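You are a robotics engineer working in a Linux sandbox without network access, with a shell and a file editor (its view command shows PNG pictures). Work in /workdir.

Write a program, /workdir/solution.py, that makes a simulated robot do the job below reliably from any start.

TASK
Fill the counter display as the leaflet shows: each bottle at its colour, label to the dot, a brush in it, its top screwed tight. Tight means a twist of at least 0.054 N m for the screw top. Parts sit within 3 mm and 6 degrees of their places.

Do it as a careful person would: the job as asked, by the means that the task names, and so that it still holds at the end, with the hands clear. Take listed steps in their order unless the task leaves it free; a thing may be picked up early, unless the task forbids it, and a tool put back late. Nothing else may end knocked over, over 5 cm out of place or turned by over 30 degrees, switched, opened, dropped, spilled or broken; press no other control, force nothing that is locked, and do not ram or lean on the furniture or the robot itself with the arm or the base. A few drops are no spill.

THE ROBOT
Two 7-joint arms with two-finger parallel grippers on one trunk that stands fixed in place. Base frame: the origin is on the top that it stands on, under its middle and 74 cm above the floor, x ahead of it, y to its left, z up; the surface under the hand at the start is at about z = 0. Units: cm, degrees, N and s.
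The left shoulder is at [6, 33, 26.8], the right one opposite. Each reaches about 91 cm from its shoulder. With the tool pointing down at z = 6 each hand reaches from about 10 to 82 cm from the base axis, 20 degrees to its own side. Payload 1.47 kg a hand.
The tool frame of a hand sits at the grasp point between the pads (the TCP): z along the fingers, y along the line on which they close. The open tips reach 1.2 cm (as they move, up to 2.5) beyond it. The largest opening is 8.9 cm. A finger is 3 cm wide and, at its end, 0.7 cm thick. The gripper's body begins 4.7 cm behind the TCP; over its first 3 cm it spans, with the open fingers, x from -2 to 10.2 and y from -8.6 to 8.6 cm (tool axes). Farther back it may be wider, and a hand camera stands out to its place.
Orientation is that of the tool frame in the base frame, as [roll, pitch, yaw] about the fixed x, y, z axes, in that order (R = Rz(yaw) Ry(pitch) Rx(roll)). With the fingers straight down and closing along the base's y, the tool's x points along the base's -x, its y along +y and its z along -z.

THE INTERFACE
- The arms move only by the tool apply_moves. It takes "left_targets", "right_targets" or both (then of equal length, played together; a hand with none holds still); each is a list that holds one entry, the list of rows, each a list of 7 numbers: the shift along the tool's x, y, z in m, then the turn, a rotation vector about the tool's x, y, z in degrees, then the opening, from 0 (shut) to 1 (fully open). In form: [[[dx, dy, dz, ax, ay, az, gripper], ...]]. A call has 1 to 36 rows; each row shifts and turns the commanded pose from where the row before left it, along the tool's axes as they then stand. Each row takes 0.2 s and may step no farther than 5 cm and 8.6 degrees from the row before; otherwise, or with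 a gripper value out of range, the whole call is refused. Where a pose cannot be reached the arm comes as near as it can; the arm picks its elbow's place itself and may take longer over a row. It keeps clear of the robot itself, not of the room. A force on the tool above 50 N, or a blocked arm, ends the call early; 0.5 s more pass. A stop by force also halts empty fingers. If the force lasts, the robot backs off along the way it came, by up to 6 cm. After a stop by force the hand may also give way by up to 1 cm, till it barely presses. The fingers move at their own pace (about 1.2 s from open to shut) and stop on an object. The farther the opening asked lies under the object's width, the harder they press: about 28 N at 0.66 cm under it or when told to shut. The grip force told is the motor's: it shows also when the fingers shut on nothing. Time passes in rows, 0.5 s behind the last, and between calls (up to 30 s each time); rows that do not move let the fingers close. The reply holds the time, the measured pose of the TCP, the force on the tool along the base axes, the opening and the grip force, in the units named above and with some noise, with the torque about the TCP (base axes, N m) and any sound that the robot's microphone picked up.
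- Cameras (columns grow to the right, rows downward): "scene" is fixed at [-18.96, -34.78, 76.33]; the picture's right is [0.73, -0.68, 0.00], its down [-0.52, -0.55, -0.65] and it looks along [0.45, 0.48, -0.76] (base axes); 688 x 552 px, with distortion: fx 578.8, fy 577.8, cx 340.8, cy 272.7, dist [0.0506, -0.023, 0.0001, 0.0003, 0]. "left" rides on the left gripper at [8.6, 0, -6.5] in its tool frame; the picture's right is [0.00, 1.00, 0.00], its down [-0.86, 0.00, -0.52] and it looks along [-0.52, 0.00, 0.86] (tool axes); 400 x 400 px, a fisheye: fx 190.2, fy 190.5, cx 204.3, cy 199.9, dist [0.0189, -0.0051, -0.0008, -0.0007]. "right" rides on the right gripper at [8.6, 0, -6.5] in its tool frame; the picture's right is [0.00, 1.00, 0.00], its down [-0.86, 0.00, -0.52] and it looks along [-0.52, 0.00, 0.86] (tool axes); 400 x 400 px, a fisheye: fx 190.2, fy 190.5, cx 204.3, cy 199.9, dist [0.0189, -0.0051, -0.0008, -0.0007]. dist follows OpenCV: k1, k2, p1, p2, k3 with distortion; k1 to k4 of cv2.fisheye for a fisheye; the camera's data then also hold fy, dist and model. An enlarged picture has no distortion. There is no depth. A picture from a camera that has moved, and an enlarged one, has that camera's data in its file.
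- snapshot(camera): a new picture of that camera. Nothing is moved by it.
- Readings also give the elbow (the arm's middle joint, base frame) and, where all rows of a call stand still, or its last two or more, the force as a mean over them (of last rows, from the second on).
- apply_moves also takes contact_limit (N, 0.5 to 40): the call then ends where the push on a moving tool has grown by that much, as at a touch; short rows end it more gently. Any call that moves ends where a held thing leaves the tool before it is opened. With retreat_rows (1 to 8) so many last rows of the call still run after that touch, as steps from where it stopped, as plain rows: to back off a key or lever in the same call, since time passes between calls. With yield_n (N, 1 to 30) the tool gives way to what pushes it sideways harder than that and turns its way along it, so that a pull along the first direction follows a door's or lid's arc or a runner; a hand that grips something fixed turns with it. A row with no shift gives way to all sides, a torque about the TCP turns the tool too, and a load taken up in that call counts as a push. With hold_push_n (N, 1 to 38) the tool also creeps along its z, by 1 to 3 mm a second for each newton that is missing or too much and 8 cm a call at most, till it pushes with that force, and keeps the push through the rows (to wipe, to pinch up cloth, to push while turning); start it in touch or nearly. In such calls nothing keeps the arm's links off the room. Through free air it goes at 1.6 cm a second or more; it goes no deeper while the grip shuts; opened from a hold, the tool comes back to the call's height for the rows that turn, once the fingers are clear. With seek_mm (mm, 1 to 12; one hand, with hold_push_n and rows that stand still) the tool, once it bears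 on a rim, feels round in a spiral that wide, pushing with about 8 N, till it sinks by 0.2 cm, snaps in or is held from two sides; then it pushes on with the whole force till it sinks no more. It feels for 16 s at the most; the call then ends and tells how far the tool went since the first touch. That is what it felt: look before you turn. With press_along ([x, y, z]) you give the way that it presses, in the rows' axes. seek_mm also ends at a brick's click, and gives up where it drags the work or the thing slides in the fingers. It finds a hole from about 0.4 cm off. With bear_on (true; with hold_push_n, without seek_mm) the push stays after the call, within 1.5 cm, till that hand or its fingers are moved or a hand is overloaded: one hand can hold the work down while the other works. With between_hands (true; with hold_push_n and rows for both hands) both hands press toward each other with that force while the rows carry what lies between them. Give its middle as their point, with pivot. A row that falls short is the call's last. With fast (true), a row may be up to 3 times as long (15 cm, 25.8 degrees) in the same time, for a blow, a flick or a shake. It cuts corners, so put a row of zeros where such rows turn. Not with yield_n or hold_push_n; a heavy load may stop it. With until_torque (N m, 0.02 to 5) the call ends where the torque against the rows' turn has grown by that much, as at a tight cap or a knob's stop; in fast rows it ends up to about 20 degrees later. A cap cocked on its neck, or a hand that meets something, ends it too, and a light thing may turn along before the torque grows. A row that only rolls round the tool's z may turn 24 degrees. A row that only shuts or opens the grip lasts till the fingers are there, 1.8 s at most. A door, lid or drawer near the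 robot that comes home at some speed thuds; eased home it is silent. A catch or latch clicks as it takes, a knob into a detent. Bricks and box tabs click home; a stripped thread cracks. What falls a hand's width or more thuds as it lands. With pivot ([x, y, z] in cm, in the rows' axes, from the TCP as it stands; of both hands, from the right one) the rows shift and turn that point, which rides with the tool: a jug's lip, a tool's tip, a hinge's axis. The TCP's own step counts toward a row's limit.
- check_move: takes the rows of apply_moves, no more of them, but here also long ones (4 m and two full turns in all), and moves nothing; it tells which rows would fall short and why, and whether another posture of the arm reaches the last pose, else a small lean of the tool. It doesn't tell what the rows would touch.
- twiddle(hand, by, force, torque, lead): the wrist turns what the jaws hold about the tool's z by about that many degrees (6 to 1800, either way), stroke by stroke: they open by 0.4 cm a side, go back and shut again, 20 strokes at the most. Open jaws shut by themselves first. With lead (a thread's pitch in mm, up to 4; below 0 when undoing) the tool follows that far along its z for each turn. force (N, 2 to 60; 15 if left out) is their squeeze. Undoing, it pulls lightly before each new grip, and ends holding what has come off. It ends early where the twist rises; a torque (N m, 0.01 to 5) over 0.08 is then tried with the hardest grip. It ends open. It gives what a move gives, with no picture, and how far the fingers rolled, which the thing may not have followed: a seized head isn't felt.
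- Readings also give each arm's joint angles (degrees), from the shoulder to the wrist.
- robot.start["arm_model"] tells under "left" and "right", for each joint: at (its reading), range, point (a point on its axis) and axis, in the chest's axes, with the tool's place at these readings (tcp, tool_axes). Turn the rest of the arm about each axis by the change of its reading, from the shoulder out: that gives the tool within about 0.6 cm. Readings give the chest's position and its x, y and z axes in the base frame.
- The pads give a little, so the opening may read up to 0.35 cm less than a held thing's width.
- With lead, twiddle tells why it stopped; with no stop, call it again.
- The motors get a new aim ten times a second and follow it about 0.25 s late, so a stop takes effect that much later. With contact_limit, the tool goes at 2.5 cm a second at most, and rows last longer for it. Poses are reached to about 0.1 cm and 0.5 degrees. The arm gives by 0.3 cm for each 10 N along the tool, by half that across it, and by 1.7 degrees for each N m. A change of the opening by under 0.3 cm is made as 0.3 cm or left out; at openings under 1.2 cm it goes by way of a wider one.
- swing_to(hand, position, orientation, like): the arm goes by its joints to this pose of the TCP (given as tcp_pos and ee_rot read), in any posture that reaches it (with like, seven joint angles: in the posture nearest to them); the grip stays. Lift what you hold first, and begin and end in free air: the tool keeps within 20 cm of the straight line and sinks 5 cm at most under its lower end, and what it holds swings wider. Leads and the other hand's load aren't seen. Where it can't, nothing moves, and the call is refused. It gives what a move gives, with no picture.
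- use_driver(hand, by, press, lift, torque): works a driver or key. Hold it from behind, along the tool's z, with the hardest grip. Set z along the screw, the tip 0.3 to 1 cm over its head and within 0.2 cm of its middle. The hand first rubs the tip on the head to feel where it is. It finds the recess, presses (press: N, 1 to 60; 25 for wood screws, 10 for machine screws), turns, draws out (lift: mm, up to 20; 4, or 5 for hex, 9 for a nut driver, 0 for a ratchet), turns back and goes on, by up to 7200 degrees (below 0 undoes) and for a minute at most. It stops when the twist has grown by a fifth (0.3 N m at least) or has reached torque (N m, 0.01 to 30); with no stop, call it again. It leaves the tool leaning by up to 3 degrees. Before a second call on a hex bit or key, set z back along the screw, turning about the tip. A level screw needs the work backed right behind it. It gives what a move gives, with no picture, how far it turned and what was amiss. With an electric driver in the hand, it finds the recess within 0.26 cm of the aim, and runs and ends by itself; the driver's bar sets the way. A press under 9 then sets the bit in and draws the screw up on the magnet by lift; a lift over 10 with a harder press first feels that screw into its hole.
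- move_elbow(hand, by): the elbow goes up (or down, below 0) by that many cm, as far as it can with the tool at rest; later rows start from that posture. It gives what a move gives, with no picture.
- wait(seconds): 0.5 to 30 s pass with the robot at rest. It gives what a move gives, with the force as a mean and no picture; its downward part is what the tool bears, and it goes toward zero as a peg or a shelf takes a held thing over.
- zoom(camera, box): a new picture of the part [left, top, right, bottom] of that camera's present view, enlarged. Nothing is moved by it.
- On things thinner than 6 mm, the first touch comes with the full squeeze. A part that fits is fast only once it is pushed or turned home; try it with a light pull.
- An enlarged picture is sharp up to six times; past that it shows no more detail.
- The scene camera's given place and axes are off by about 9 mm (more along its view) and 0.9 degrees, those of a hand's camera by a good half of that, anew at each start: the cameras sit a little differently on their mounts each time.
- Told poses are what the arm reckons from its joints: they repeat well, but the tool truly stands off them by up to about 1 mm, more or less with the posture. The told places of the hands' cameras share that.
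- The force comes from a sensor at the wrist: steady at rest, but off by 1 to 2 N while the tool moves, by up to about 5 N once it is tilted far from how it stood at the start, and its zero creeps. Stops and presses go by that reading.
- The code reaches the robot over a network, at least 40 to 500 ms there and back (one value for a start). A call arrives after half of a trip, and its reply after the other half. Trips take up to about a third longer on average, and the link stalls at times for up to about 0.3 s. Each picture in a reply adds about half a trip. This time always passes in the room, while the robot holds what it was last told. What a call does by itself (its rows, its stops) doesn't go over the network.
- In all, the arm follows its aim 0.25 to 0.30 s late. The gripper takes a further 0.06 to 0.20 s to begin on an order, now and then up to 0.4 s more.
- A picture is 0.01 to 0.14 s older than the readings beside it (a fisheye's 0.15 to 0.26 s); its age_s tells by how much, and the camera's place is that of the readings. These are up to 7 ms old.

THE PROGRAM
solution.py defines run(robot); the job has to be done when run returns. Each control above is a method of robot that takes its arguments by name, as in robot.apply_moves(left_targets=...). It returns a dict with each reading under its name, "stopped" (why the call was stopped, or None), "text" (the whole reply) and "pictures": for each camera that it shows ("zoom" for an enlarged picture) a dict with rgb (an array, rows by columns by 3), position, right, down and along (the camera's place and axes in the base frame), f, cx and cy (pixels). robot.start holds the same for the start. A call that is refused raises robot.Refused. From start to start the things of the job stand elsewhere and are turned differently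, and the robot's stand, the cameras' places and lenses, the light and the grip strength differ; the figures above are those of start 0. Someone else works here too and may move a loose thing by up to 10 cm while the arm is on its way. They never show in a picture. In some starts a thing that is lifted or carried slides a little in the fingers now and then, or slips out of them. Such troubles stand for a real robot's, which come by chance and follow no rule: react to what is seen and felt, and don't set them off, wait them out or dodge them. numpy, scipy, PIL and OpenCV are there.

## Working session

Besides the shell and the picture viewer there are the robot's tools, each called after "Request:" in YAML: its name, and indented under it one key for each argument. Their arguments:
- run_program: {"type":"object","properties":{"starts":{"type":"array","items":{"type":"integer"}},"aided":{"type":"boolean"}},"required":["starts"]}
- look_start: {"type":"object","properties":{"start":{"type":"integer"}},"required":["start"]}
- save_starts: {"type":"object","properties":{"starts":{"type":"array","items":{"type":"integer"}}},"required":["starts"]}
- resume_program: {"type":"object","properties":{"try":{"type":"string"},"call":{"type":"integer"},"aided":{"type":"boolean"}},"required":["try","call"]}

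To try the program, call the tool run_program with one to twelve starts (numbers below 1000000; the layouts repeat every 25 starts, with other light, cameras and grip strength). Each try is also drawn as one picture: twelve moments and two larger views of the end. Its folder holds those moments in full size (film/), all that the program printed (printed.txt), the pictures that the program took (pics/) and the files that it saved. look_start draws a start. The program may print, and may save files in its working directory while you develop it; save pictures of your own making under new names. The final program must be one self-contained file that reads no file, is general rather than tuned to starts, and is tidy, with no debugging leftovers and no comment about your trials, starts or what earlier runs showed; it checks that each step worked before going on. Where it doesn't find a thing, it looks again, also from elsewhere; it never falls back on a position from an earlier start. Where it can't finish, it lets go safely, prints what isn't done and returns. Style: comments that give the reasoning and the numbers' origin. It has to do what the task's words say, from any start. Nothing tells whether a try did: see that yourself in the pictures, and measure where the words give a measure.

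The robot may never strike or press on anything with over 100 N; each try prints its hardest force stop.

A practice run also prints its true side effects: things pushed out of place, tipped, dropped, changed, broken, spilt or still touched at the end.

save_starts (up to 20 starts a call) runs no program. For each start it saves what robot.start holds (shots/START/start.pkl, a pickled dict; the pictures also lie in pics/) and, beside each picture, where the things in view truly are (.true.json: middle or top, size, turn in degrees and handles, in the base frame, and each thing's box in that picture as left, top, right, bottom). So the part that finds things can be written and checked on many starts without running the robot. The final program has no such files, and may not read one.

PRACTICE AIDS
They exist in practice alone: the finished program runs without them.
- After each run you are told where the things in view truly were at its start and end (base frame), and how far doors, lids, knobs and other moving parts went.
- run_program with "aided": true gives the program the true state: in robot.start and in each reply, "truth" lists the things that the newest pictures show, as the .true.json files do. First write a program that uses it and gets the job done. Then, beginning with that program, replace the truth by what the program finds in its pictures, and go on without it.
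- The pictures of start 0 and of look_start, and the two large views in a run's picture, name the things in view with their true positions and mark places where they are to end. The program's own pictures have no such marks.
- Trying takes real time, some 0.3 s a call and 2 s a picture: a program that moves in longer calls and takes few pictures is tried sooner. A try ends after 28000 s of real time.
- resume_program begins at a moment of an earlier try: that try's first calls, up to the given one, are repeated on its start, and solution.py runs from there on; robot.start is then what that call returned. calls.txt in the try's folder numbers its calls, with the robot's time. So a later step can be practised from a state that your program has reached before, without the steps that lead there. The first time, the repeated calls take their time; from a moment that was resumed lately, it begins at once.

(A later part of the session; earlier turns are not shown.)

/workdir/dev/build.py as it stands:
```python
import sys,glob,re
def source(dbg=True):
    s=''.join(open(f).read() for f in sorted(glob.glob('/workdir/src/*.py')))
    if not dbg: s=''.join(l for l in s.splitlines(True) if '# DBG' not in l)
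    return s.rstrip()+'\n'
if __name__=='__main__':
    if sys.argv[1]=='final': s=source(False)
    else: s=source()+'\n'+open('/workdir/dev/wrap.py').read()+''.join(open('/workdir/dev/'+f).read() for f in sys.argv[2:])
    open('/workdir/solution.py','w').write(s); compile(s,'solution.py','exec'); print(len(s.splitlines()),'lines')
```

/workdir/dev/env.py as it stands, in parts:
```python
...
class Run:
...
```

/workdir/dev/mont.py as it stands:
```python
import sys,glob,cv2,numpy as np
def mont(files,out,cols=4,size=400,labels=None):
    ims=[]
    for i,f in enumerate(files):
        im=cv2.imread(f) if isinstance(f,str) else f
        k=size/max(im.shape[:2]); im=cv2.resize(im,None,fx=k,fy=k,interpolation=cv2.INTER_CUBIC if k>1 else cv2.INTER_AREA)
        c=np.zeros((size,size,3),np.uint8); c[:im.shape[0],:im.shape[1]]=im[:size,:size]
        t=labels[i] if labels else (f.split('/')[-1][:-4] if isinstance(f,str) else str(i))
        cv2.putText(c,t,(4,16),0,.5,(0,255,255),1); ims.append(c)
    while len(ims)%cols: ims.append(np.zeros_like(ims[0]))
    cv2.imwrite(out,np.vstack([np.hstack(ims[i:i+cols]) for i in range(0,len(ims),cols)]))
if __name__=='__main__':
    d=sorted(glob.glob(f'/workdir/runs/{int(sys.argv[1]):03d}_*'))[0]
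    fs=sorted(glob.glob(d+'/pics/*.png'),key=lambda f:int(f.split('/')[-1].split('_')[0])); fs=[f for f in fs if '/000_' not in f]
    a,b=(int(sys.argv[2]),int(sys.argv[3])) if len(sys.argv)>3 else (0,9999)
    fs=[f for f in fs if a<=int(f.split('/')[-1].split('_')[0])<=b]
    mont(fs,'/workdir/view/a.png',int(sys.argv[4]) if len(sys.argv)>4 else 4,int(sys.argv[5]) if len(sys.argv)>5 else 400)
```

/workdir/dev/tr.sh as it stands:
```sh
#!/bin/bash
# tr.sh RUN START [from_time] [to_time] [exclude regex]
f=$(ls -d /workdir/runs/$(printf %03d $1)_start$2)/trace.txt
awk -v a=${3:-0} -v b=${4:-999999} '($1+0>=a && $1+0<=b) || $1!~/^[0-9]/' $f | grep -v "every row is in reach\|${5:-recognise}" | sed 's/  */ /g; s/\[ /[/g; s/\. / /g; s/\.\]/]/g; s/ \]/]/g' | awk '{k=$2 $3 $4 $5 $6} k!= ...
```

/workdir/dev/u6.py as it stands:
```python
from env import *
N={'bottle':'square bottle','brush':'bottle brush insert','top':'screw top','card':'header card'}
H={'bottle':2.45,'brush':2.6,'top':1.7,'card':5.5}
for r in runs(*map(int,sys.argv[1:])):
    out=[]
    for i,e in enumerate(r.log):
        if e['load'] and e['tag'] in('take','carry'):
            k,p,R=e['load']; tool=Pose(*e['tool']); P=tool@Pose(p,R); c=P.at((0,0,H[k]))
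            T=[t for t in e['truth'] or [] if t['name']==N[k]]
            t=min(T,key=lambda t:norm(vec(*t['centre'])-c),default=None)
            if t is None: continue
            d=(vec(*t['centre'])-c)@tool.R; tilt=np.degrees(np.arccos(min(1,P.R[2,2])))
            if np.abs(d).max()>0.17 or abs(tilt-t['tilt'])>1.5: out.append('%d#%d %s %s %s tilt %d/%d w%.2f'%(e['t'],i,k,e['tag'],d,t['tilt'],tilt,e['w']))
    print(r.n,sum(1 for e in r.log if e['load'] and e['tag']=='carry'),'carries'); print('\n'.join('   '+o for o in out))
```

Request:
run_program:
  starts: [3,9,14,7]
  aided: true

```text
start 3: the program ran to its end; ended at 1732 s after 1087 calls; force stops 0; side effects: none; picture: runs/024_start3/film.png
truly, at the start (base frame, cm): counter display middle [23.5, -21.4, 1.1], turned 91.0 degrees; square bottle middle [6.8, 11.8, 2.5], turned -62.0 degrees; bottle brush insert middle [20.5, -41.5, 3.4], turned -90.0 degrees; square bottle middle [10.8, -45.5, 2.5], turned 82.0 degrees; bottle brush insert middle [20.5, -45.0, 3.4], turned -90.0 degrees; square bottle middle [38.3, -1.0, 2.5], turned 34.0 degrees; bottle brush insert middle [20.5, -48.5, 3.4], turned -90.0 degrees; square bottle middle [13.7, 15.0, 2.5], turned 54.0 degrees; bottle brush insert middle [24.5, -41.5, 3.4], turned -90.0 degrees; square bottle middle [27.5, 20.1, 2.5], turned 130.0 degrees; bottle brush insert middle [24.5, -45.0, 3.4], turned -90.0 degrees; square bottle middle [19.4, -62.5, 2.5], turned 165.0 degrees; bottle brush insert middle [24.5, -48.5, 3.4], turned -90.0 degrees; header card middle [36.0, -43.9, 6.1], turned -83.0 degrees; screw top middle [30.9, 4.0, 1.0], turned -94.0 degrees; screw top middle [10.5, -1.7, 1.7], turned -117.0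 degrees
truly, at the end (base frame, cm): counter display middle [23.4, -21.7, 1.1], turned 91.0 degrees; square bottle middle [23.6, -34.2, 3.7], turned 91.0 degrees; square bottle middle [32.3, -20.0, 1.8], turned -1.0 degrees; bottle brush insert middle [20.5, -45.0, 3.4], turned -90.0 degrees; square bottle middle [23.5, -24.1, 3.7], turned 90.0 degrees; bottle brush insert middle [20.5, -48.5, 3.4], turned -90.0 degrees; square bottle middle [23.4, -19.2, 3.7], turned 91.0 degrees; bottle brush insert middle [24.5, -41.5, 3.4], turned -90.0 degrees; square bottle middle [23.4, -14.1, 3.7], turned 91.0 degrees; bottle brush insert middle [24.5, -45.0, 3.4], turned -90.0 degrees; bottle brush insert middle [24.5, -48.5, 3.4], turned -90.0 degrees; header card middle [36.0, -43.9, 6.1], turned -83.0 degrees; screw top middle [30.9, 4.0, 1.0], turned -94.0 degrees; screw top middle [10.5, -1.7, 1.7], turned -117.0 degrees; screw top middle [22.4, -0.7, 1.0], turned 148.0 degrees; screw top middle [18.6, 6.3, 1.7], turned -62.0 degrees
Not done: 1 x bottle, 6 x brush, 6 x top, 1 x card, as a bottle can't be found or brought to its place.

start 9: the program ran to its end; ended at 1345 s after 773 calls; force stops 1, the hardest at 50 N; side effects: none; picture: runs/024_start9/film.png
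truly, at the start (base frame, cm): counter display middle [26.6, 13.7, 1.1], turned -175.0 degrees; square bottle middle [9.0, 47.4, 2.5], turned -142.0 degrees; bottle brush insert middle [17.9, -3.4, 3.4], turned -98.0 degrees; square bottle middle [8.8, -16.9, 2.5], turned 126.0 degrees; bottle brush insert middle [17.4, -6.9, 3.4], turned -98.0 degrees; square bottle middle [26.7, 54.5, 2.5], turned 155.0 degrees; bottle brush insert middle [16.9, -10.4, 3.4], turned -98.0 degrees; square bottle middle [16.1, 43.0, 2.5], turned -147.0 degrees; bottle brush insert middle [21.9, -4.0, 3.4], turned -98.0 degrees; square bottle middle [37.5, 58.7, 2.5], turned -118.0 degrees; bottle brush insert middle [21.4, -7.5, 3.4], turned -98.0 degrees; square bottle middle [28.9, -23.4, 2.5], turned -4.0 degrees; bottle brush insert middle [20.9, -10.9, 3.4], turned -98.0 degrees; header card middle [37.7, -7.7, 6.1], turned -109.0 degrees; screw top middle [2.5, 21.8, 1.0], turned -158.0 degrees; screw top middle [34.9, 40.0, 1.0], turned -151.0 degrees
truly, at the end (base frame, cm): counter display middle [26.5, 13.5, 1.1], turned -176.0 degrees; square bottle middle [30.7, -0.9, 2.5], turned -159.0 degrees; bottle brush insert middle [34.0, 14.0, 4.5], turned -24.0 degrees; square bottle middle [34.0, 14.0, 3.7], turned -176.0 degrees; bottle brush insert middle [24.1, 13.3, 4.5], turned -24.0 degrees; square bottle middle [29.0, 13.7, 3.7], turned -176.0 degrees; bottle brush insert middle [14.1, 12.6, 4.5], turned -87.0 degrees; square bottle middle [24.0, 13.3, 3.7], turned -176.0 degrees; square bottle middle [19.0, 13.0, 3.7], turned -176.0 degrees; bottle brush insert middle [29.0, 13.7, 4.5], turned -56.0 degrees; square bottle middle [14.1, 12.6, 3.7], turned -177.0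 degrees; bottle brush insert middle [19.1, 13.0, 4.5], turned -55.0 degrees; header card middle [37.7, -7.7, 6.1], turned -109.0 degrees; screw top middle [2.5, 21.8, 1.0], turned -158.0 degrees; screw top middle [34.9, 40.0, 1.0], turned -151.0 degrees; screw top middle [30.7, -0.9, 6.0], turned -37.0 degrees
ind)
    ~~~~~~~~~^^^^^^
  File "solution.py", line 2331, in step
    self.bring(thing)
    ~~~~~~~~~~^^^^^^^
  File "solution.py", line 2282, in bring
    return self.worker.insert(hand, *plan, k)
           ~~~~~~~~~~~~~~~~~~^^^^^^^^^^^^^^^^
  File "solution.py", line 1997, in insert
    self.let_go(hand, place.raised(-0.3 * (thing.kind == "top")))
    ~~~~~~~~~~~^^^^^^^^^^^^^^^^^^^^^^^^^^^^^^^^^^^^^^^^^^^^^^^^^^
  File "solution.py", line 1948, in let_go
    thing.pose = pose
    ^^^^^^^^^^
AttributeError: 'NoneType' object has no attribute 'pose' and no __dict__ for setting new attributes

start 14: the program ran to its end; ended at 1186 s after 822 calls; force stops 1, the hardest at 50 N; side effects: none; picture: runs/024_start14/film.png
truly, at the start (base frame, cm): counter display middle [22.1, 13.4, 1.1], turned 9.0 degrees; square bottle middle [5.6, 62.4, 2.5], turned 84.0 degrees; bottle brush insert middle [22.6, 1.3, 3.4], turned -98.0 degrees; square bottle middle [12.3, -8.2, 2.5], turned -147.0 degrees; bottle brush insert middle [22.1, -2.1, 3.4], turned -98.0 degrees; square bottle middle [25.2, 55.0, 2.5], turned -147.0 degrees; bottle brush insert middle [21.6, -5.6, 3.4], turned -98.0 degrees; square bottle middle [9.4, 50.6, 2.5], turned 23.0 degrees; bottle brush insert middle [26.5, 0.8, 3.4], turned -98.0 degrees; square bottle middle [33.6, 60.5, 2.5], turned 178.0 degrees; bottle brush insert middle [26.0, -2.7, 3.4], turned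 -98.0 degrees; square bottle middle [25.1, -15.5, 2.5], turned -5.0 degrees; bottle brush insert middle [25.5, -6.2, 3.4], turned -98.0 degrees; header card middle [34.9, -9.4, 6.1], turned -104.0 degrees; screw top middle [31.9, 28.6, 1.0], turned 99.0 degrees; screw top middle [21.3, 41.3, 1.0], turned 96.0 degrees
truly, at the end (base frame, cm): counter display middle [22.0, 13.5, 1.1], turned 9.0 degrees; square bottle middle [24.6, -15.8, 2.5], turned -162.0 degrees; square bottle middle [14.6, 12.3, 3.7], turned 9.0 degrees; square bottle middle [19.6, 13.1, 3.7], turned 9.0 degrees; bottle brush insert middle [29.4, 14.6, 4.5], turned -81.0 degrees; square bottle middle [24.5, 13.9, 3.7], turned 9.0 degrees; square bottle middle [29.4, 14.6, 3.7], turned 9.0 degrees; bottle brush insert middle [24.5, 13.9, 4.5], turned -113.0 degrees; square bottle middle [34.4, 15.4, 3.7], turned 8.0 degrees; bottle brush insert middle [34.4, 15.4, 4.5], turned -82.0 degrees; header card middle [34.9, -9.4, 6.1], turned -104.0 degrees; screw top middle [24.6, -15.8, 6.0], turned 82.0 degrees; screw top middle [9.6, 11.5, 2.9], turned 74.0 degrees; screw top middle [28.1, 27.0, 1.7], turned 78.0 degrees; screw top middle [15.7, 44.1, 1.0], turned 177.0 degrees; screw top middle [38.1, 31.9, 1.0], turned 175.0 degrees
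ind)
    ~~~~~~~~~^^^^^^
  File "solution.py", line 2331, in step
    self.bring(thing)
    ~~~~~~~~~~^^^^^^^
  File "solution.py", line 2282, in bring
    return self.worker.insert(hand, *plan, k)
           ~~~~~~~~~~~~~~~~~~^^^^^^^^^^^^^^^^
  File "solution.py", line 1997, in insert
    self.let_go(hand, place.raised(-0.3 * (thing.kind == "top")))
    ~~~~~~~~~~~^^^^^^^^^^^^^^^^^^^^^^^^^^^^^^^^^^^^^^^^^^^^^^^^^^
  File "solution.py", line 1948, in let_go
    thing.pose = pose
    ^^^^^^^^^^
AttributeError: 'NoneType' object has no attribute 'pose' and no __dict__ for setting new attributes

start 7: the program ran to its end; ended at 371 s after 274 calls; force stops 0; side effects: none; picture: runs/024_start7/film.png
truly, at the start (base frame, cm): counter display middle [19.1, 8.2, 1.1], turned -88.0 degrees; bottle brush insert middle [19.7, -15.1, 3.4], turned -95.0 degrees; square bottle middle [5.2, -24.0, 2.5], turned 110.0 degrees; bottle brush insert middle [19.4, -18.6, 3.4], turned -95.0 degrees; square bottle middle [44.4, 36.7, 2.5], turned 7.0 degrees; bottle brush insert middle [19.1, -22.1, 3.4], turned -95.0 degrees; square bottle middle [19.6, 47.6, 2.5], turned -100.0 degrees; bottle brush insert middle [23.7, -15.4, 3.4], turned -95.0 degrees; square bottle middle [26.6, 55.6, 2.5], turned -54.0 degrees; bottle brush insert middle [23.4, -18.9, 3.4], turned -95.0 degrees; square bottle middle [26.9, -33.1, 2.5], turned -34.0 degrees; bottle brush insert middle [23.1, -22.4, 3.4], turned -95.0 degrees; header card middle [32.2, -12.1, 6.1], turned -87.0 degrees; screw top middle [28.3, 24.6, 1.7], turned -72.0 degrees; screw top middle [17.1, 31.0, 1.0], turned 82.0 degrees; screw top middle [37.4, 22.6, 1.7], turned -90.0 degrees
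truly, at the end (base frame, cm): counter display middle [19.0, 8.2, 1.1], turned -88.0 degrees; square bottle middle [18.6, 20.6, 3.7], turned -88.0 degrees; bottle brush insert middle [19.7, -15.1, 3.4], turned -95.0 degrees; square bottle middle [5.2, -24.0, 2.5], turned 110.0 degrees; bottle brush insert middle [19.4, -18.6, 3.4], turned -95.0 degrees; square bottle middle [44.4, 36.7, 2.5], turned 7.0 degrees; bottle brush insert middle [19.1, -22.1, 3.4], turned -95.0 degrees; square bottle middle [19.0, 5.7, 3.7], turned -88.0 degrees; bottle brush insert middle [23.7, -15.4, 3.4], turned -95.0 degrees; square bottle middle [26.6, 55.6, 2.5], turned -54.0 degrees; bottle brush insert middle [23.4, -18.9, 3.4], turned -95.0 degrees; square bottle middle [26.9, -33.1, 2.5], turned -34.0 degrees; bottle brush insert middle [23.1, -22.4, 3.4], turned -95.0 degrees; header card middle [32.2, -12.1, 6.1], turned -87.0 degrees; screw top middle [28.3, 24.6, 1.7], turned -72.0 degrees; screw top middle [17.1, 31.0, 1.0], turned 82.0 degrees
Traceback (most recent call last):
  File "solution.py", line 2416, in run
    try: main(robot)
         ~~~~^^^^^^^
  File "solution.py", line 2373, in run
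    job.do()
    ~~~~~~^^
  File "solution.py", line 2357, in do
    self.step(kind)
    ~~~~~~~~~^^^^^^
  File "solution.py", line 2324, in step
    self.finder.find_again(lost.thing, lost.near)
    ~~~~~~~~~~~~~~~~~~~~~~^^^^^^^^^^^^^^^^^^^^^^^
  File "solution.py", line 2232, in find_again
    self.room.things.remove(thing)
    ~~~~~~~~~~~~~~~~~~~~~~~^^^^^^^
ValueError: list.remove(x): x not in list
```

```bash
cd /workdir; grep -h -A1 "SEEK" runs/024_*/trace.txt | grep -v "^--" | sed 's/  */ /g; s/array//; s/\[ /[/g' | cut -c1-130; grep -h -B1 "SEEK" runs/024_*/trace.txt | grep TEXT | cut -c1-300 | head -5; echo; dev/tr.sh 24 7 330 380 | head -30
```

```text
261 SEEK bottle 0.35 0.1 1.4 8s [0.03 -0.07 -0.37] 0.22 [0.2 -0.8 0.6]
264 dots [0, 1] [0.01 -0.02 0. ] -0.04
272 SEEK bottle -0.2 -0.15 1.33 4s [0.03 -0.1 -0.38] 0.52 [0.2 -0.6 0.5]
275 dots [0, 1] [0.01 -0.06 0. ] -0.07
357 SEEK bottle -0.5 0.0 1.0 16s [0.06 -0.11 0.02] 0.44 [-0.8 -0.5 1.2]
360 dots [1, 2] [-0.01 -0.06 0. ] -0.07
369 SEEK bottle 0.0 0.15 0.99 6s [0.02 -0.12 0.02] 0.27 [-0.5 -0.3 0.6]
372 dots [1, 2] [-0.02 -0. 0. ] -0.06
878 SEEK top 0.2 0.0 0.41 8s [0.24 0.11 0.13] 1.4 [0.4 0.3 1.1]
881 dots [0, 1] [0. -0.03 0. ] -0.03
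903 SEEK top -0.4 0.1 0.81 17s [0.46 -0.46 -0.76] 0.25 [-2. 2.8 6.4]
906 dots [0, 1] [-0.01 0.01 0. ] -0.01
1142 SEEK top 0.0 -0.2 -0.31 0s [0. -0.22 0.31] 0.16 [0. 0. 0.2]
1144 TEXT apply_moves ['stops so far: 1, the hardest at 50 N']
1150 SEEK top 0.55 0.0 -0.36 0s [-0.56 0.01 0.36] 0.06 [0.4 0. 0.4]
1152 TEXT apply_moves ['stops so far: 1, the hardest at 50 N']
346 SEEK bottle 0.35 0.1 1.26 8s [-0.12 0.04 -0.26] 0.03 [0.2 -0.7 0.7]
350 dots [0, 5] [0.02 0. 0. ] 0.01
361 SEEK bottle -0.2 -0.15 1.25 7s [-0.03 0.05 -0.26] 0.03 [0.2 -0.1 1. ]
365 dots [0, 5] [0.01 -0. 0. ] -0.02
460 SEEK bottle -0.5 0.0 1.55 6s [0.12 0.05 -1.64] 1.85 [-0.2 0.7 0.3]
463 dots [0, 1, 2, 3] [0.03 0.01 0. ] 0.03
482 SEEK bottle 0.0 0.15 1.92 15s [-0.56 0.25 -0.86] 0.71 [0.4 -0.1 0.5]
486 dots [0, 1, 2, 3] [0.25 -0.05 0. ] -0.09
257 SEEK bottle 0.35 0.1 1.0 8s [0.09 0.04 0.02] 0.1 [0. 0. 0.5]
260 dots [0, 1] [0.01 0.05 0. ] -0.01
268 SEEK bottle -0.2 -0.15 0.98 4s [0.13 -0.01 0.04] 0.48 [0.3 -0.4 0.6]
272 dots [0, 1] [-0.01 0.03 0. ] 0.01
341 SEEK bottle -0.5 0.0 1.01 12s [0.13 -0.12 0.03] 1.02 [0.5 -0.7 0.5]
344 dots [2, 3, 4] [-0.05 0.09 0. ] -0.1
353 SEEK bottle 0.0 0.15 1.02 5s [0.06 -0.02 -0. ] 0.15 [-0.1 -0.6 0.7]
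356 dots [2, 3, 4] [-0.01 0.02 0. ] -0.01
284 SEEK bottle 0.35 0.1 1.02 8s [0.09 -0.1 -0.03] 0.45 [-0.1 0.5 1.1]
288 dots [2, 3, 4] [0.01 0. 0. ] -0.01
298 SEEK bottle -0.2 -0.15 1.02 6s [0.08 -0.08 -0.03] 0.42 [-0.2 0.7 1. ]
302 dots [2, 3, 4] [-0.02 0.02 0. ] -0.0
438 SEEK bottle -0.5 0.0 0.97 18s [0.06 -0.04 0. ] 0.36 [-0.4 0.2 1.4]
442 dots [4, 5] [-0.01 -0.01 0. ] 0.0
452 SEEK bottle 0.0 0.15 0.95 4s [0.09 -0.03 0.02] 0.32 [0.4 0.3 1.4]
455 dots [4, 5] [0.01 0.04 0. ] -0.01
1066 SEEK top 0.2 0.0 1.51 19s [-0.05 -0.33 0.07] 4.3 [3.5 0.5 4.4]
1070 dots [0, 1, 2] [-0.02 -0.37 0. ] -0.5
1093 SEEK top -0.4 0.1 0.91 18s [0.79 -0.46 -0.89] 0.62 [2.6 -1.4 6.2]
1097 dots [0, 1, 2] [-0.06 -0.02 0. ] -0.18
1307 SEEK top 0.0 -0.2 -0.32 0s [0.02 -0.21 0.32] 0.1 [0.8 0.2 -0.1]
1310 TEXT apply_moves ['stops so far: 1, the hardest at 50 N']
1317 SEEK top 0.55 0.0 -0.33 0s [-0.56 0.08 0.33] 0.1 [0.7 0.5 0.2]
1320 TEXT apply_moves ['stops so far: 1, the hardest at 50 N']
261   TEXT apply_moves ['the left tool went since the first touch: [0.36, 0.24, -1.0]', 'stopped in row 2 (left hand): it sank and bears again, or is held from two sides; the commanded pose is now the measured one']
272   TEXT apply_moves ['the left tool went since the first touch: [-0.1, 0.04, -0.91]', 'stopped in row 2 (left hand): it sank and bears again, or is held from two sides; the commanded pose is now the measured one']
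357   TEXT apply_moves ['the left tool went since the first touch: [-0.51, 0.06, -0.98]', 'stopped in row 2 (left hand): it sank and bears again, or is held from two sides; the commanded pose is now the measured one']
369   TEXT apply_moves ['the left tool went since the first touch: [-0.02, 0.25, -1.0]', 'stopped in row 2 (left hand): it sank and bears again, or is held from two sides; the commanded pose is now the measured one']
878   TEXT apply_moves ['the left tool went since the first touch: [-0.1, -0.32, -0.46]', 'stopped in row 2 (left hand): it sank and bears again, or is held from two sides; the commanded pose is now the measured one']

341 TEXT apply_moves ['the left tool went since the first touch: [0.37, -0.14, -0.99]', 'stopped in row 2 (left hand): it sank and bears again, or is 
341 SEEK bottle -0.5 0.0 1.01 12s [0.13 -0.12 0.03] 1.02 [0.5 -0.7 0.5]
344 dots [2, 3, 4] [-0.05 0.09 0] -0.1
344 truth (array([0.01, 0.01, -0]), -88.0, 0)
353 TEXT apply_moves ['the left tool went since the first touch: [-0.1, -0.14, -0.99]', 'stopped in row 2 (left hand): it sank and bears again, or is 
353 SEEK bottle 0.0 0.15 1.02 5s [0.06 -0.02 -0] 0.15 [-0.1 -0.6 0.7]
356 dots [2, 3, 4] [-0.01 0.02 0] -0.01
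356 truth (array([-0.05, -0 , 0]), -88.0, 0)
360 feel bottle 0.0 0.0 0.89 [0.29 -0.07 -0.84] [-0.4 -0.3 0.3]
364 feel bottle -0.09 0.0 -0.0 [0.04 -0.04 0.01] [-0.1 -0.5 1]
368 DONE bottle 2 (array([-0.13, -0.02, 0.65]), -88.0, 0)
371 confirm bottle 0.52 [0.02 0.03 0] 1.88 0.82
371 TROUBLE a bottle isn't where it was
371 Traceback (most recent call last):
 File "solution.py", line 2416, in run
 try: main(robot)
 ~~~~^^^^^^^
 File "solution.py", line 2373, in run
 File "solution.py", line 2357, in do
 File "solution.py", line 2324, in step
 self.finder.find_again(lost.thing, lost.near)
 File "solution.py", line 2232, in find_again
ValueError: list.remove(x): x not in list
371 END real 164.23 cpu 15.94
```

```bash
cd /workdir; dev/tr.sh 24 3 230 | grep -v "confirm\|marks\|dots\|SEEK\|truth" | awk 'NR<60'
```

```text
238 found top [10.57 -1.69 1.7] 1.0 (array([-0.07, -0.01, 0]), -117.0, 0)
257 found top [18.63 6.31 1.7] 1.0 (array([-8.13, -8.01, 0]), -117.0, 0)
273 TAKE bottle 0 [6.78 11.78 1.85] right lean 0.03 [89 6 0 131 -0 43 -29]
290 gripped bottle right 2.79 [-0 0 -0.06]
292 PUT home (array([23.6 , -33.88, 1.2]), array([47., -25., -38., 155., 159., -47., -64]))
295 REFUSED swing_to it found no way there; nothing moved [59.77 -19.77 -13.74 132.39 91.11 -23.29 -27.86] [64.1, -11.8, -7.0, 137.4, 54.9, 10.3, -11.
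300 TROUBLE there is no free way for the right arm
300 PUT home (array([23.6 , -33.88, 1.2]), array([-45., -23., 32., 155., -163., -46., -118]))
306 TROUBLE there is no free way for the right arm
306 PUT home (array([23.6 , -33.88, 1.2]), array([114., 32., -134., 157., -151., -50., -136]))
306 TROUBLE there is no free way for the right arm
306 PUT home (array([23.6 , -33.88, 1.2]), array([86., -56., -57., 161., 131., -68., -22]))
319 TROUBLE there is no free way for the right arm
319 PUT home (array([23.6 , -33.88, 1.2]), array([-141., 23., 148., 155., 163., -46., -70]))
346 TEXT apply_moves ['the right tool went since the first touch: [0.06, -0.23, -0.99]', 'stopped in row 2 (right hand): it sank and bears again, or i
361 TEXT apply_moves ['the right tool went since the first touch: [-0.18, 0.26, -0.98]', 'stopped in row 2 (right hand): it sank and bears again, or i
372 feel bottle 0.0 0.0 0.53 [-0.02 -0.03 -0.53] [0.2 -0.2 0.6]
376 DONE bottle 1 (array([0.07, -0.03, 0.65]), 91.0, 0)
394 TAKE bottle 1 [10.82 -45.48 1.85] right lean 15.0 [-34 -9 -7 154 168 -49 156]
413 gripped bottle right 2.79 [-0.03 0.01 -0.09]
415 PUT home (array([23.58, -28.9 , 1.2]), array([14., -38., -4., 166., 0., 67., 10]))
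421 REFUSED swing_to it found no way there; nothing moved [-9.93 -36.92 -5.82 141.65 84.02 8.08 81.11] [-19.2, -33.9, -5.7, 140.9, 113.1, -21.2, 103.3
423 TROUBLE there is no free way for the right arm
423 PUT home (array([23.58, -28.9 , 1.2]), array([-26., -46., 36., 164., 26., 73., -14]))
423 TROUBLE there is no free way for the right arm
423 PUT home (array([23.58, -28.9 , 1.2]), array([58., -54., -49., 164., -32., 77., 40]))
423 TROUBLE there is no free way for the right arm
423 PUT home (array([23.58, -28.9 , 1.2]), array([86., -97., -65., 159., -55., 111., 70]))
429 TROUBLE there is no free way for the right arm
429 PUT home (array([23.58, -28.9 , 1.2]), array([-116., 61., 125., 163., -37., 82., 46]))
429 TROUBLE there is no free way for the right arm
429 PUT home (array([23.58, -28.9 , 1.2]), array([139., 57., -129., 163., 37., 82., -26]))
460 TEXT apply_moves ['the right tool went since the first touch: [0.01, -0.02, 0.01]', 'stopped in row 2 (right hand): it sank and bears again, or is
482 TEXT apply_moves ['the right tool went since the first touch: [-0.29, -0.12, -0.92]', 'stopped in row 2 (right hand): it sank and bears again, or 
489 feel bottle 0.0 0.0 1.95 [-0.49 -0.05 -1.89] [-0.1 -0.2 1]
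492 feel bottle -0.09 0.0 1.97 [-0.51 0.01 -1.9] [0 -0.1 0.4]
494 feel bottle 0.09 0.0 1.93 [-0.44 0.01 -1.88] [-0.5 -0.4 0.6]
497 feel bottle 0.0 -0.09 1.96 [-0.51 -0.05 -1.89] [-0.1 -0.4 0.9]
499 feel bottle 0.0 0.09 1.91 [-0.51 0 -1.84] [-0.3 -0.2 0.2]
502 feel bottle -0.18 0.0 1.93 [-0.48 -0.02 -1.87] [-0.5 -0.4 0.2]
504 feel bottle 0.18 0.0 1.93 [-0.41 0.02 -1.89] [-0.4 0 1.1]
507 feel bottle -0.09 -0.09 1.93 [-0.54 -0.02 -1.85] [-0.4 -0.3 0.5]
509 feel bottle -0.09 0.09 1.9 [-0.45 0.05 -1.85] [-0.1 -0.7 0.5]
512 feel bottle 0.09 -0.09 1.94 [-0.48 -0.01 -1.88] [-0.1 -0.1 0.7]
515 feel bottle 0.09 0.09 1.93 [-0.49 -0.06 -1.87] [-0.2 -0.1 0.3]
517 feel bottle -0.18 -0.09 1.93 [-0.52 0.06 -1.86] [-0.4 -0.3 0.4]
520 feel bottle -0.18 0.09 1.92 [-0.51 0.01 -1.85] [-0.2 -0.2 -0.6]
522 feel bottle 0.18 -0.09 1.91 [-0.52 -0.02 -1.84] [-0.4 -0.2 0.7]
525 feel bottle 0.18 0.09 1.91 [-0.44 -0.08 -1.86] [-0.6 0 1]
527 feel bottle -0.27 0.0 1.9 [-0.48 0.06 -1.84] [-0.7 -0.3 0.4]
530 feel bottle 0.27 0.0 1.92 [-0.41 -0.03 -1.88] [-0.6 -0.2 1.1]
532 feel bottle -0.27 -0.09 1.91 [-0.53 -0.02 -1.84] [-0.2 -0.3 1.5]
535 feel bottle -0.27 0.09 1.9 [-0.49 -0.05 -1.84] [-0.4 -0.2 0.2]
536 TROUBLE the bottle doesn't go in
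536 PUT stand (array([37., -9., 0]), array([30., -9., 3., 150., 25., 33., 103]))
553 set down bottle 1.2 [-0.8 -0.5 1.3]
581 TAKE bottle 2 [38.36 -1.07 1.85] left lean 0.03 [46 9 -0 126 0 44 -101]
607 gripped bottle left 2.79 [0.02 0.05 0]
608 PUT home (array([23.44, -24.18, 1.2]), array([73., 30., 0., 93., -0., 56., -16]))
```

```bash
cd /workdir; dev/tr.sh 24 3 608 | grep -v "confirm\|marks\|dots\|SEEK\|truth\|feel" | awk 'NR<70' | cut -c1-140; cd dev; python3 u6.py 24 | grep -v "brush.*tilt [0-3]/0"
```

```text
608 PUT home (array([23.44, -24.18, 1.2]), array([73., 30., 0., 93., -0., 56., -16]))
626 DONE bottle 2 (array([0.09, 0.04, 0.65]), 90.0, 0)
650 TAKE bottle 5 [19.44 -62.46 1.85] right lean 0.03 [-65 -17 0 156 0 41 130]
663 gripped bottle right 2.79 [0.01 0.02 -0.01]
665 PUT home (array([23.25, -9.14, 1.2]), array([54., -26., -0., 160., -0., 45., -36]))
686 DONE bottle 3 (array([-0.04, 0.01, 0.65]), 91.0, 0)
702 TAKE bottle 3 [13.77 15 1.85] right lean 0.03 [81 12 0 123 -0 45 27]
722 gripped bottle right 2.79 [0 0.02 -0.01]
724 PUT home (array([23.43, -19.11, 1.2]), array([39., -46., -0., 172., -0., 54., -52]))
747 DONE bottle 4 (array([-0.07, -0.03, 0.65]), 91.0, 0)
764 TAKE bottle 4 [27.47 20.1 1.85] right lean 0.03 [68 27 -0 101 0 52 28]
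777 gripped bottle right 2.79 [-0.04 -0.01 0.05]
778 PUT home (array([23.42, -14.17, 1.2]), array([47., -36., 0., 167., 0., 49., 47]))
792 DONE bottle 5 (array([0.05, 0.08, 0.65]), 91.0, 0)
792 TAKE bottle 1 [37 -9 1.85] right lean 15.0 [29 -10 1 152 25 33 100]
806 gripped bottle right 2.79 [0.02 0.02 -0.05]
807 PUT home (array([23.5 , -29.18, 1.2]), array([13., -38., -4., 166., -0., 67., 10]))
873 TROUBLE the bottle doesn't go in
873 PUT stand (array([37., -3., 0]), array([20., -3., 20., 144., 25., 31., 110]))
884 set down bottle -0.01 [-0.4 -0.7 2.2]
888 TAKE bottle 1 [37 -3 1.85] right lean 15.0 [30 -4 8 146 25 31 108]
901 gripped bottle right 2.79 [-0.01 0.02 -0.02]
903 PUT home (array([23.51, -29.17, 1.2]), array([13., -38., -4., 166., 0., 67., 10]))
968 TROUBLE the bottle doesn't go in
968 PUT stand (array([25., 15., 0]), array([52., 9., 15., 131., 8., 26., 149]))
985 set down bottle -0.01 [-0.5 -0.5 2.2]
989 TAKE bottle 1 [25 15 1.85] right lean 15.0 [44 7 22 135 8 25 148]
1002 gripped bottle right 2.79 [0.03 -0.01 -0.02]
1004 PUT home (array([23.51, -29.18, 1.2]), array([13., -38., -4., 166., 0., 67., 10]))
1008 TEXT swing_to ['stopped (right hand): the held thing left the tool; the commanded pose is now the measured one']
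1008 TROUBLE a bottle isn't where it was
1030 spots [0.98 0.83 0.81 0.81 0.43 0.41 0.4 0.35 0.34 0.27 0.25 0.24 0.23 0.2 0.19 0.19 0.18 0.18]
1139 spots [0.97 0.78 0.75 0.46 0.27 0.23 0.22 0.2 0.19 0.17 0.17 0.16 0.16 0.15 0.15 0.14 0.13 0.13]
1214 view failed there is no free way for the right arm
1401 spots [0.96 0.78 0.74 0.47 0.29 0.23 0.21 0.21 0.18 0.17 0.17 0.16 0.16 0.16 0.15 0.15 0.15 0.14]
1415 found bottle [32.23 -20.4 1.4] 0.0 (array([0.27, 0.5 , 0.4]), -1.0, 90)
1422 TAKE bottle 1 [32.23 -20.4 1.4] right lean 58.0 [65 4 -17 137 -21 65 -27]
1436 gripped bottle right 3.54 [-0.04 -0.02 -0.01]
1439 TROUBLE a bottle isn't where it was
1468 spots [0.99 0.74 0.69 0.69 0.69 0.66 0.66 0.65 0.62 0.52 0.43 0.38 0.3 0.24 0.22 0.22 0.21 0.2]
1572 spots [0.95 0.79 0.75 0.46 0.21 0.21 0.2 0.19 0.17 0.17 0.16 0.15 0.15 0.15 0.14 0.14 0.13 0.13]
1732 END real 737.05 cpu 77.27
3 11 carries
   332#58 bottle carry [0.06 0.03 0.22] tilt 0/0 w2.79
   414#70 bottle take [ 0.04 -0.03  0.24] tilt 0/0 w2.79
   448#71 bottle carry [0.27 0.   0.55] tilt 5/0 w2.79
   549#77 bottle carry [0.42 0.02 1.06] tilt 3/0 w2.79
   782#105 bottle carry [-0.03  0.02  0.22] tilt 0/0 w2.79
   807#108 bottle take [ 0.29 -0.01 -0.08] tilt 0/0 w2.79
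   811#109 bottle carry [ 0.31  0.03 -0.03] tilt 0/0 w2.79
   878#111 bottle carry [ 0.31  0.02 -0.06] tilt 0/0 w2.79
   902#113 bottle take [ 0.33  0.03 -0.12] tilt 0/0 w2.79
   907#114 bottle carry [ 0.3   0.03 -0.04] tilt 0/0 w2.79
   979#116 bottle carry [ 0.38  0.01 -0.16] tilt 1/0 w2.79
   1003#118 bottle take [ 0.28  0.03 -0.13] tilt 0/0 w2.79
7 2 carries

9 20 carries
   1037#123 top take [16.33  9.25  7.7 ] tilt 90/0 w1.88
   1042#124 top carry [19.8  16.54 13.13] tilt 90/0 w1.88
   1171#130 top carry [ 13.83 -33.09   7.72] tilt 90/0 w1.88
   1178#131 top carry [ 13.55 -33.2    7.71] tilt 90/0 w1.84
   1206#134 top take [ 1.9  13.87  6.92] tilt 90/90 w1.88
   1215#135 top carry [12.02 -6.32  6.93] tilt 90/89 w1.88
   1245#137 top take [-6.37  6.3  12.14] tilt 90/90 w1.88
   1258#138 top carry [-1.3 -9.3 12.5] tilt 90/0 w1.88
   1292#140 top take [  0.24 -13.68   7.74] tilt 90/0 w1.84
   1300#141 top carry [20.12 16.69 13.13] tilt 90/0 w1.84
14 21 carries
   249#58 bottle carry [ 0.05 -0.03  0.38] tilt 0/0 w2.80
   418#79 bottle carry [0.24 0.08 0.01] tilt 0/0 w2.80
   500#93 bottle carry [ 0.2  -0.02  0.2 ] tilt 0/0 w2.80
   864#134 top carry [-0.03 -0.09 -0.18] tilt 0/0 w1.83
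   971#140 top carry [-0.07  0.06 -0.39] tilt 14/0 w1.88
   977#141 top carry [-0.24  0.04 -1.62] tilt 6/0 w1.83
   1050#147 top take [ 12.61 -11.65   0.33] tilt 90/89 w1.88
```

View /workdir/runs/024_start3/film.png

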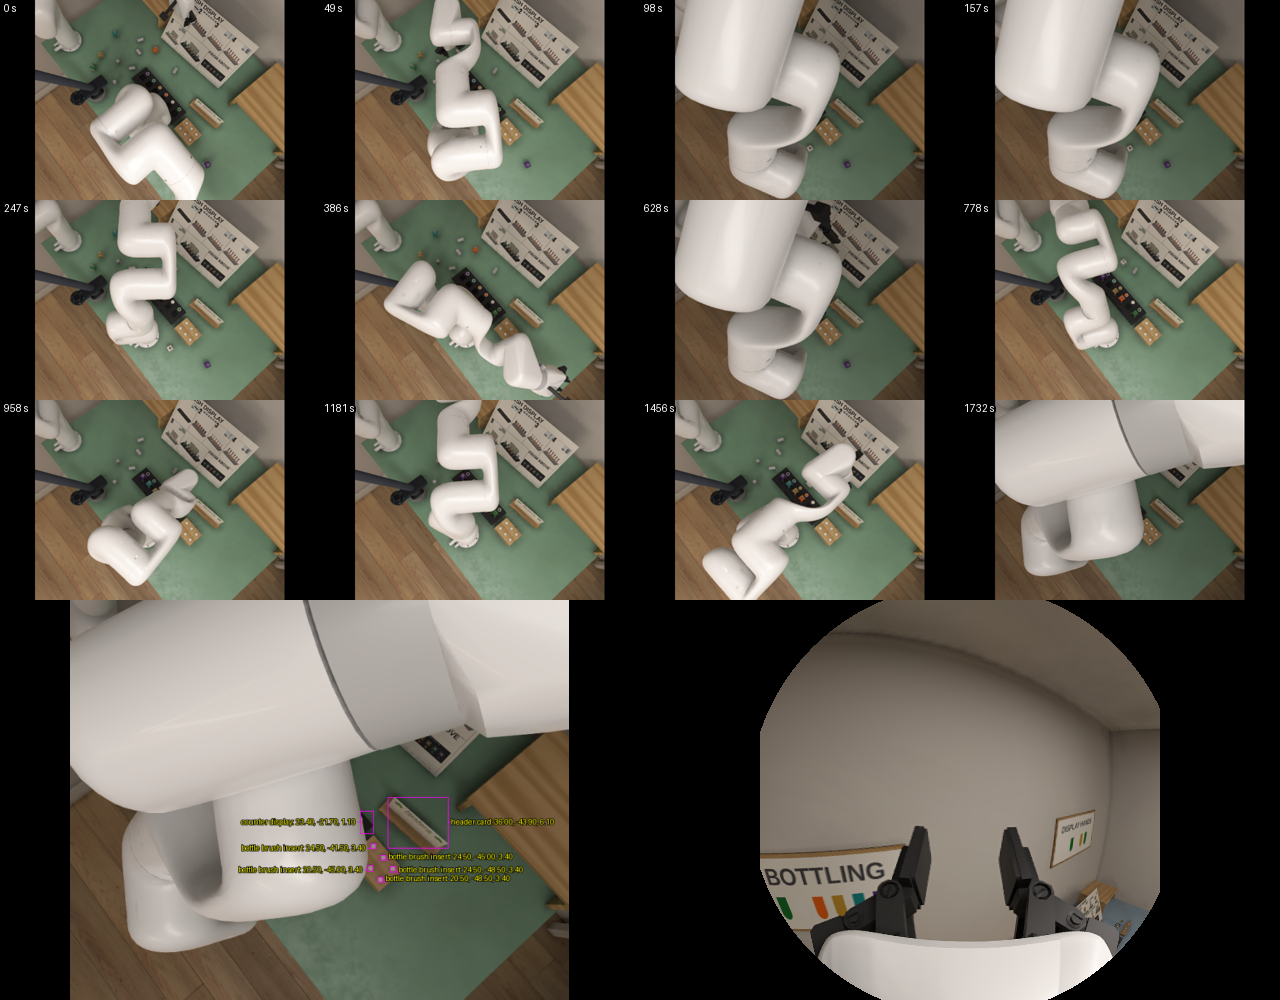

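```bash
cd /workdir/dev; ./tr.sh 24 3 1008 1200 XXXX | grep recog | head -12; python3 - <<'EOF'
from env import *
r=Run('/workdir/runs/024_start3')
I=[i for i,e in enumerate(r.log) if 1008<=e['t']<=1062 or 1405<e['t']<1450]
mont([r.files[i] for i in I][:18],'/workdir/view/a.png',6,240,['%d %d %s'%(i,r.log[i]['t'],r.log[i]['tag']) for i in I])
for i in I:
    for t in r.log[i]['truth'] or []:
        if t['name']=='square bottle' and t['centre'][2]<3: print(i,t['centre'],t['yaw'],t['tilt'],t['foot_top_z'],end='; ')
EOF
```

```text
1011 recognise [33.09 -4.83 0] [0 0 0 0 0]
1037 recognise [32.55 -20.09 0] [0.32 0.34 0.63 0.62 0.43]
1041 recognise [32.55 -20.09 0] [0.34 0.35 0.65 0.45 0.28]
1047 recognise [47.07 2.68 0] [0.43 0.37 0.42 0.5 0.44]
1055 recognise [47.07 2.68 0] [0.35 0.3 0.36 0.43 0.41]
1150 recognise [32.55 -20.09 0] [0.44 0.35 0.62 0.61 0.42]
1154 recognise [32.55 -20.09 0] [0.37 0.34 0.67 0.46 0.33]
1163 recognise [49.71 -48.14 0] [0.51 0.36 0.45 0.49 0.3]
1171 recognise [49.71 -48.14 0] [0.34 0.22 0.29 0.29 0.2]
1185 recognise [49.71 8.62 0] [0.5 0.19 0.46 0.48 0.28]
1194 recognise [49.71 8.62 0] [0.25 0.22 0.16 0.27 0.18]
119 [32.5, -19.9, 1.8] -1.0 90 [-0.2, 3.8]; 120 [32.5, -19.9, 1.8] -1.0 90 [-0.2, 3.8]; 121 [32.5, -19.9, 1.8] -1.0 90 [-0.2, 3.8]; 122 [32.5, -19.9, 1.8] -1.0 90 [-0.2, 3.8]; 123 [32.5, -19.9, 1.8] -1.0 90 [-0.2, 3.8]; 124 [32.5, -19.9, 1.8] -1.0 90 [-0.2, 3.8]; 125 [32.5, -19.9, 1.8] -1.0 90 [-0.2, 3.8]; 126 [32.5, -19.9, 1.8] -1.0 90 [-0.2, 3.8]; 127 [32.5, -19.9, 1.8] -1.0 90 [-0.2, 3.8]; 128 [32.5, -19.9, 1.8] -1.0 90 [-0.2, 3.8]; 177 [32.5, -19.9, 1.8] -1.0 90 [-0.2, 3.8]; 178 [32.5, -19.9, 1.8] -1.0 90 [-0.2, 3.8]; 179 [32.5, -19.9, 1.8] -1.0 90 [-0.2, 3.8]; 180 [32.5, -19.9, 1.8] -1.0 90 [-0.2, 3.8]; 181 [32.3, -20.0, 1.8] -1.0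 90 [-0.2, 3.8]; 182 [32.3, -20.0, 1.8] -1.0 90 [-0.2, 3.8]; 
```

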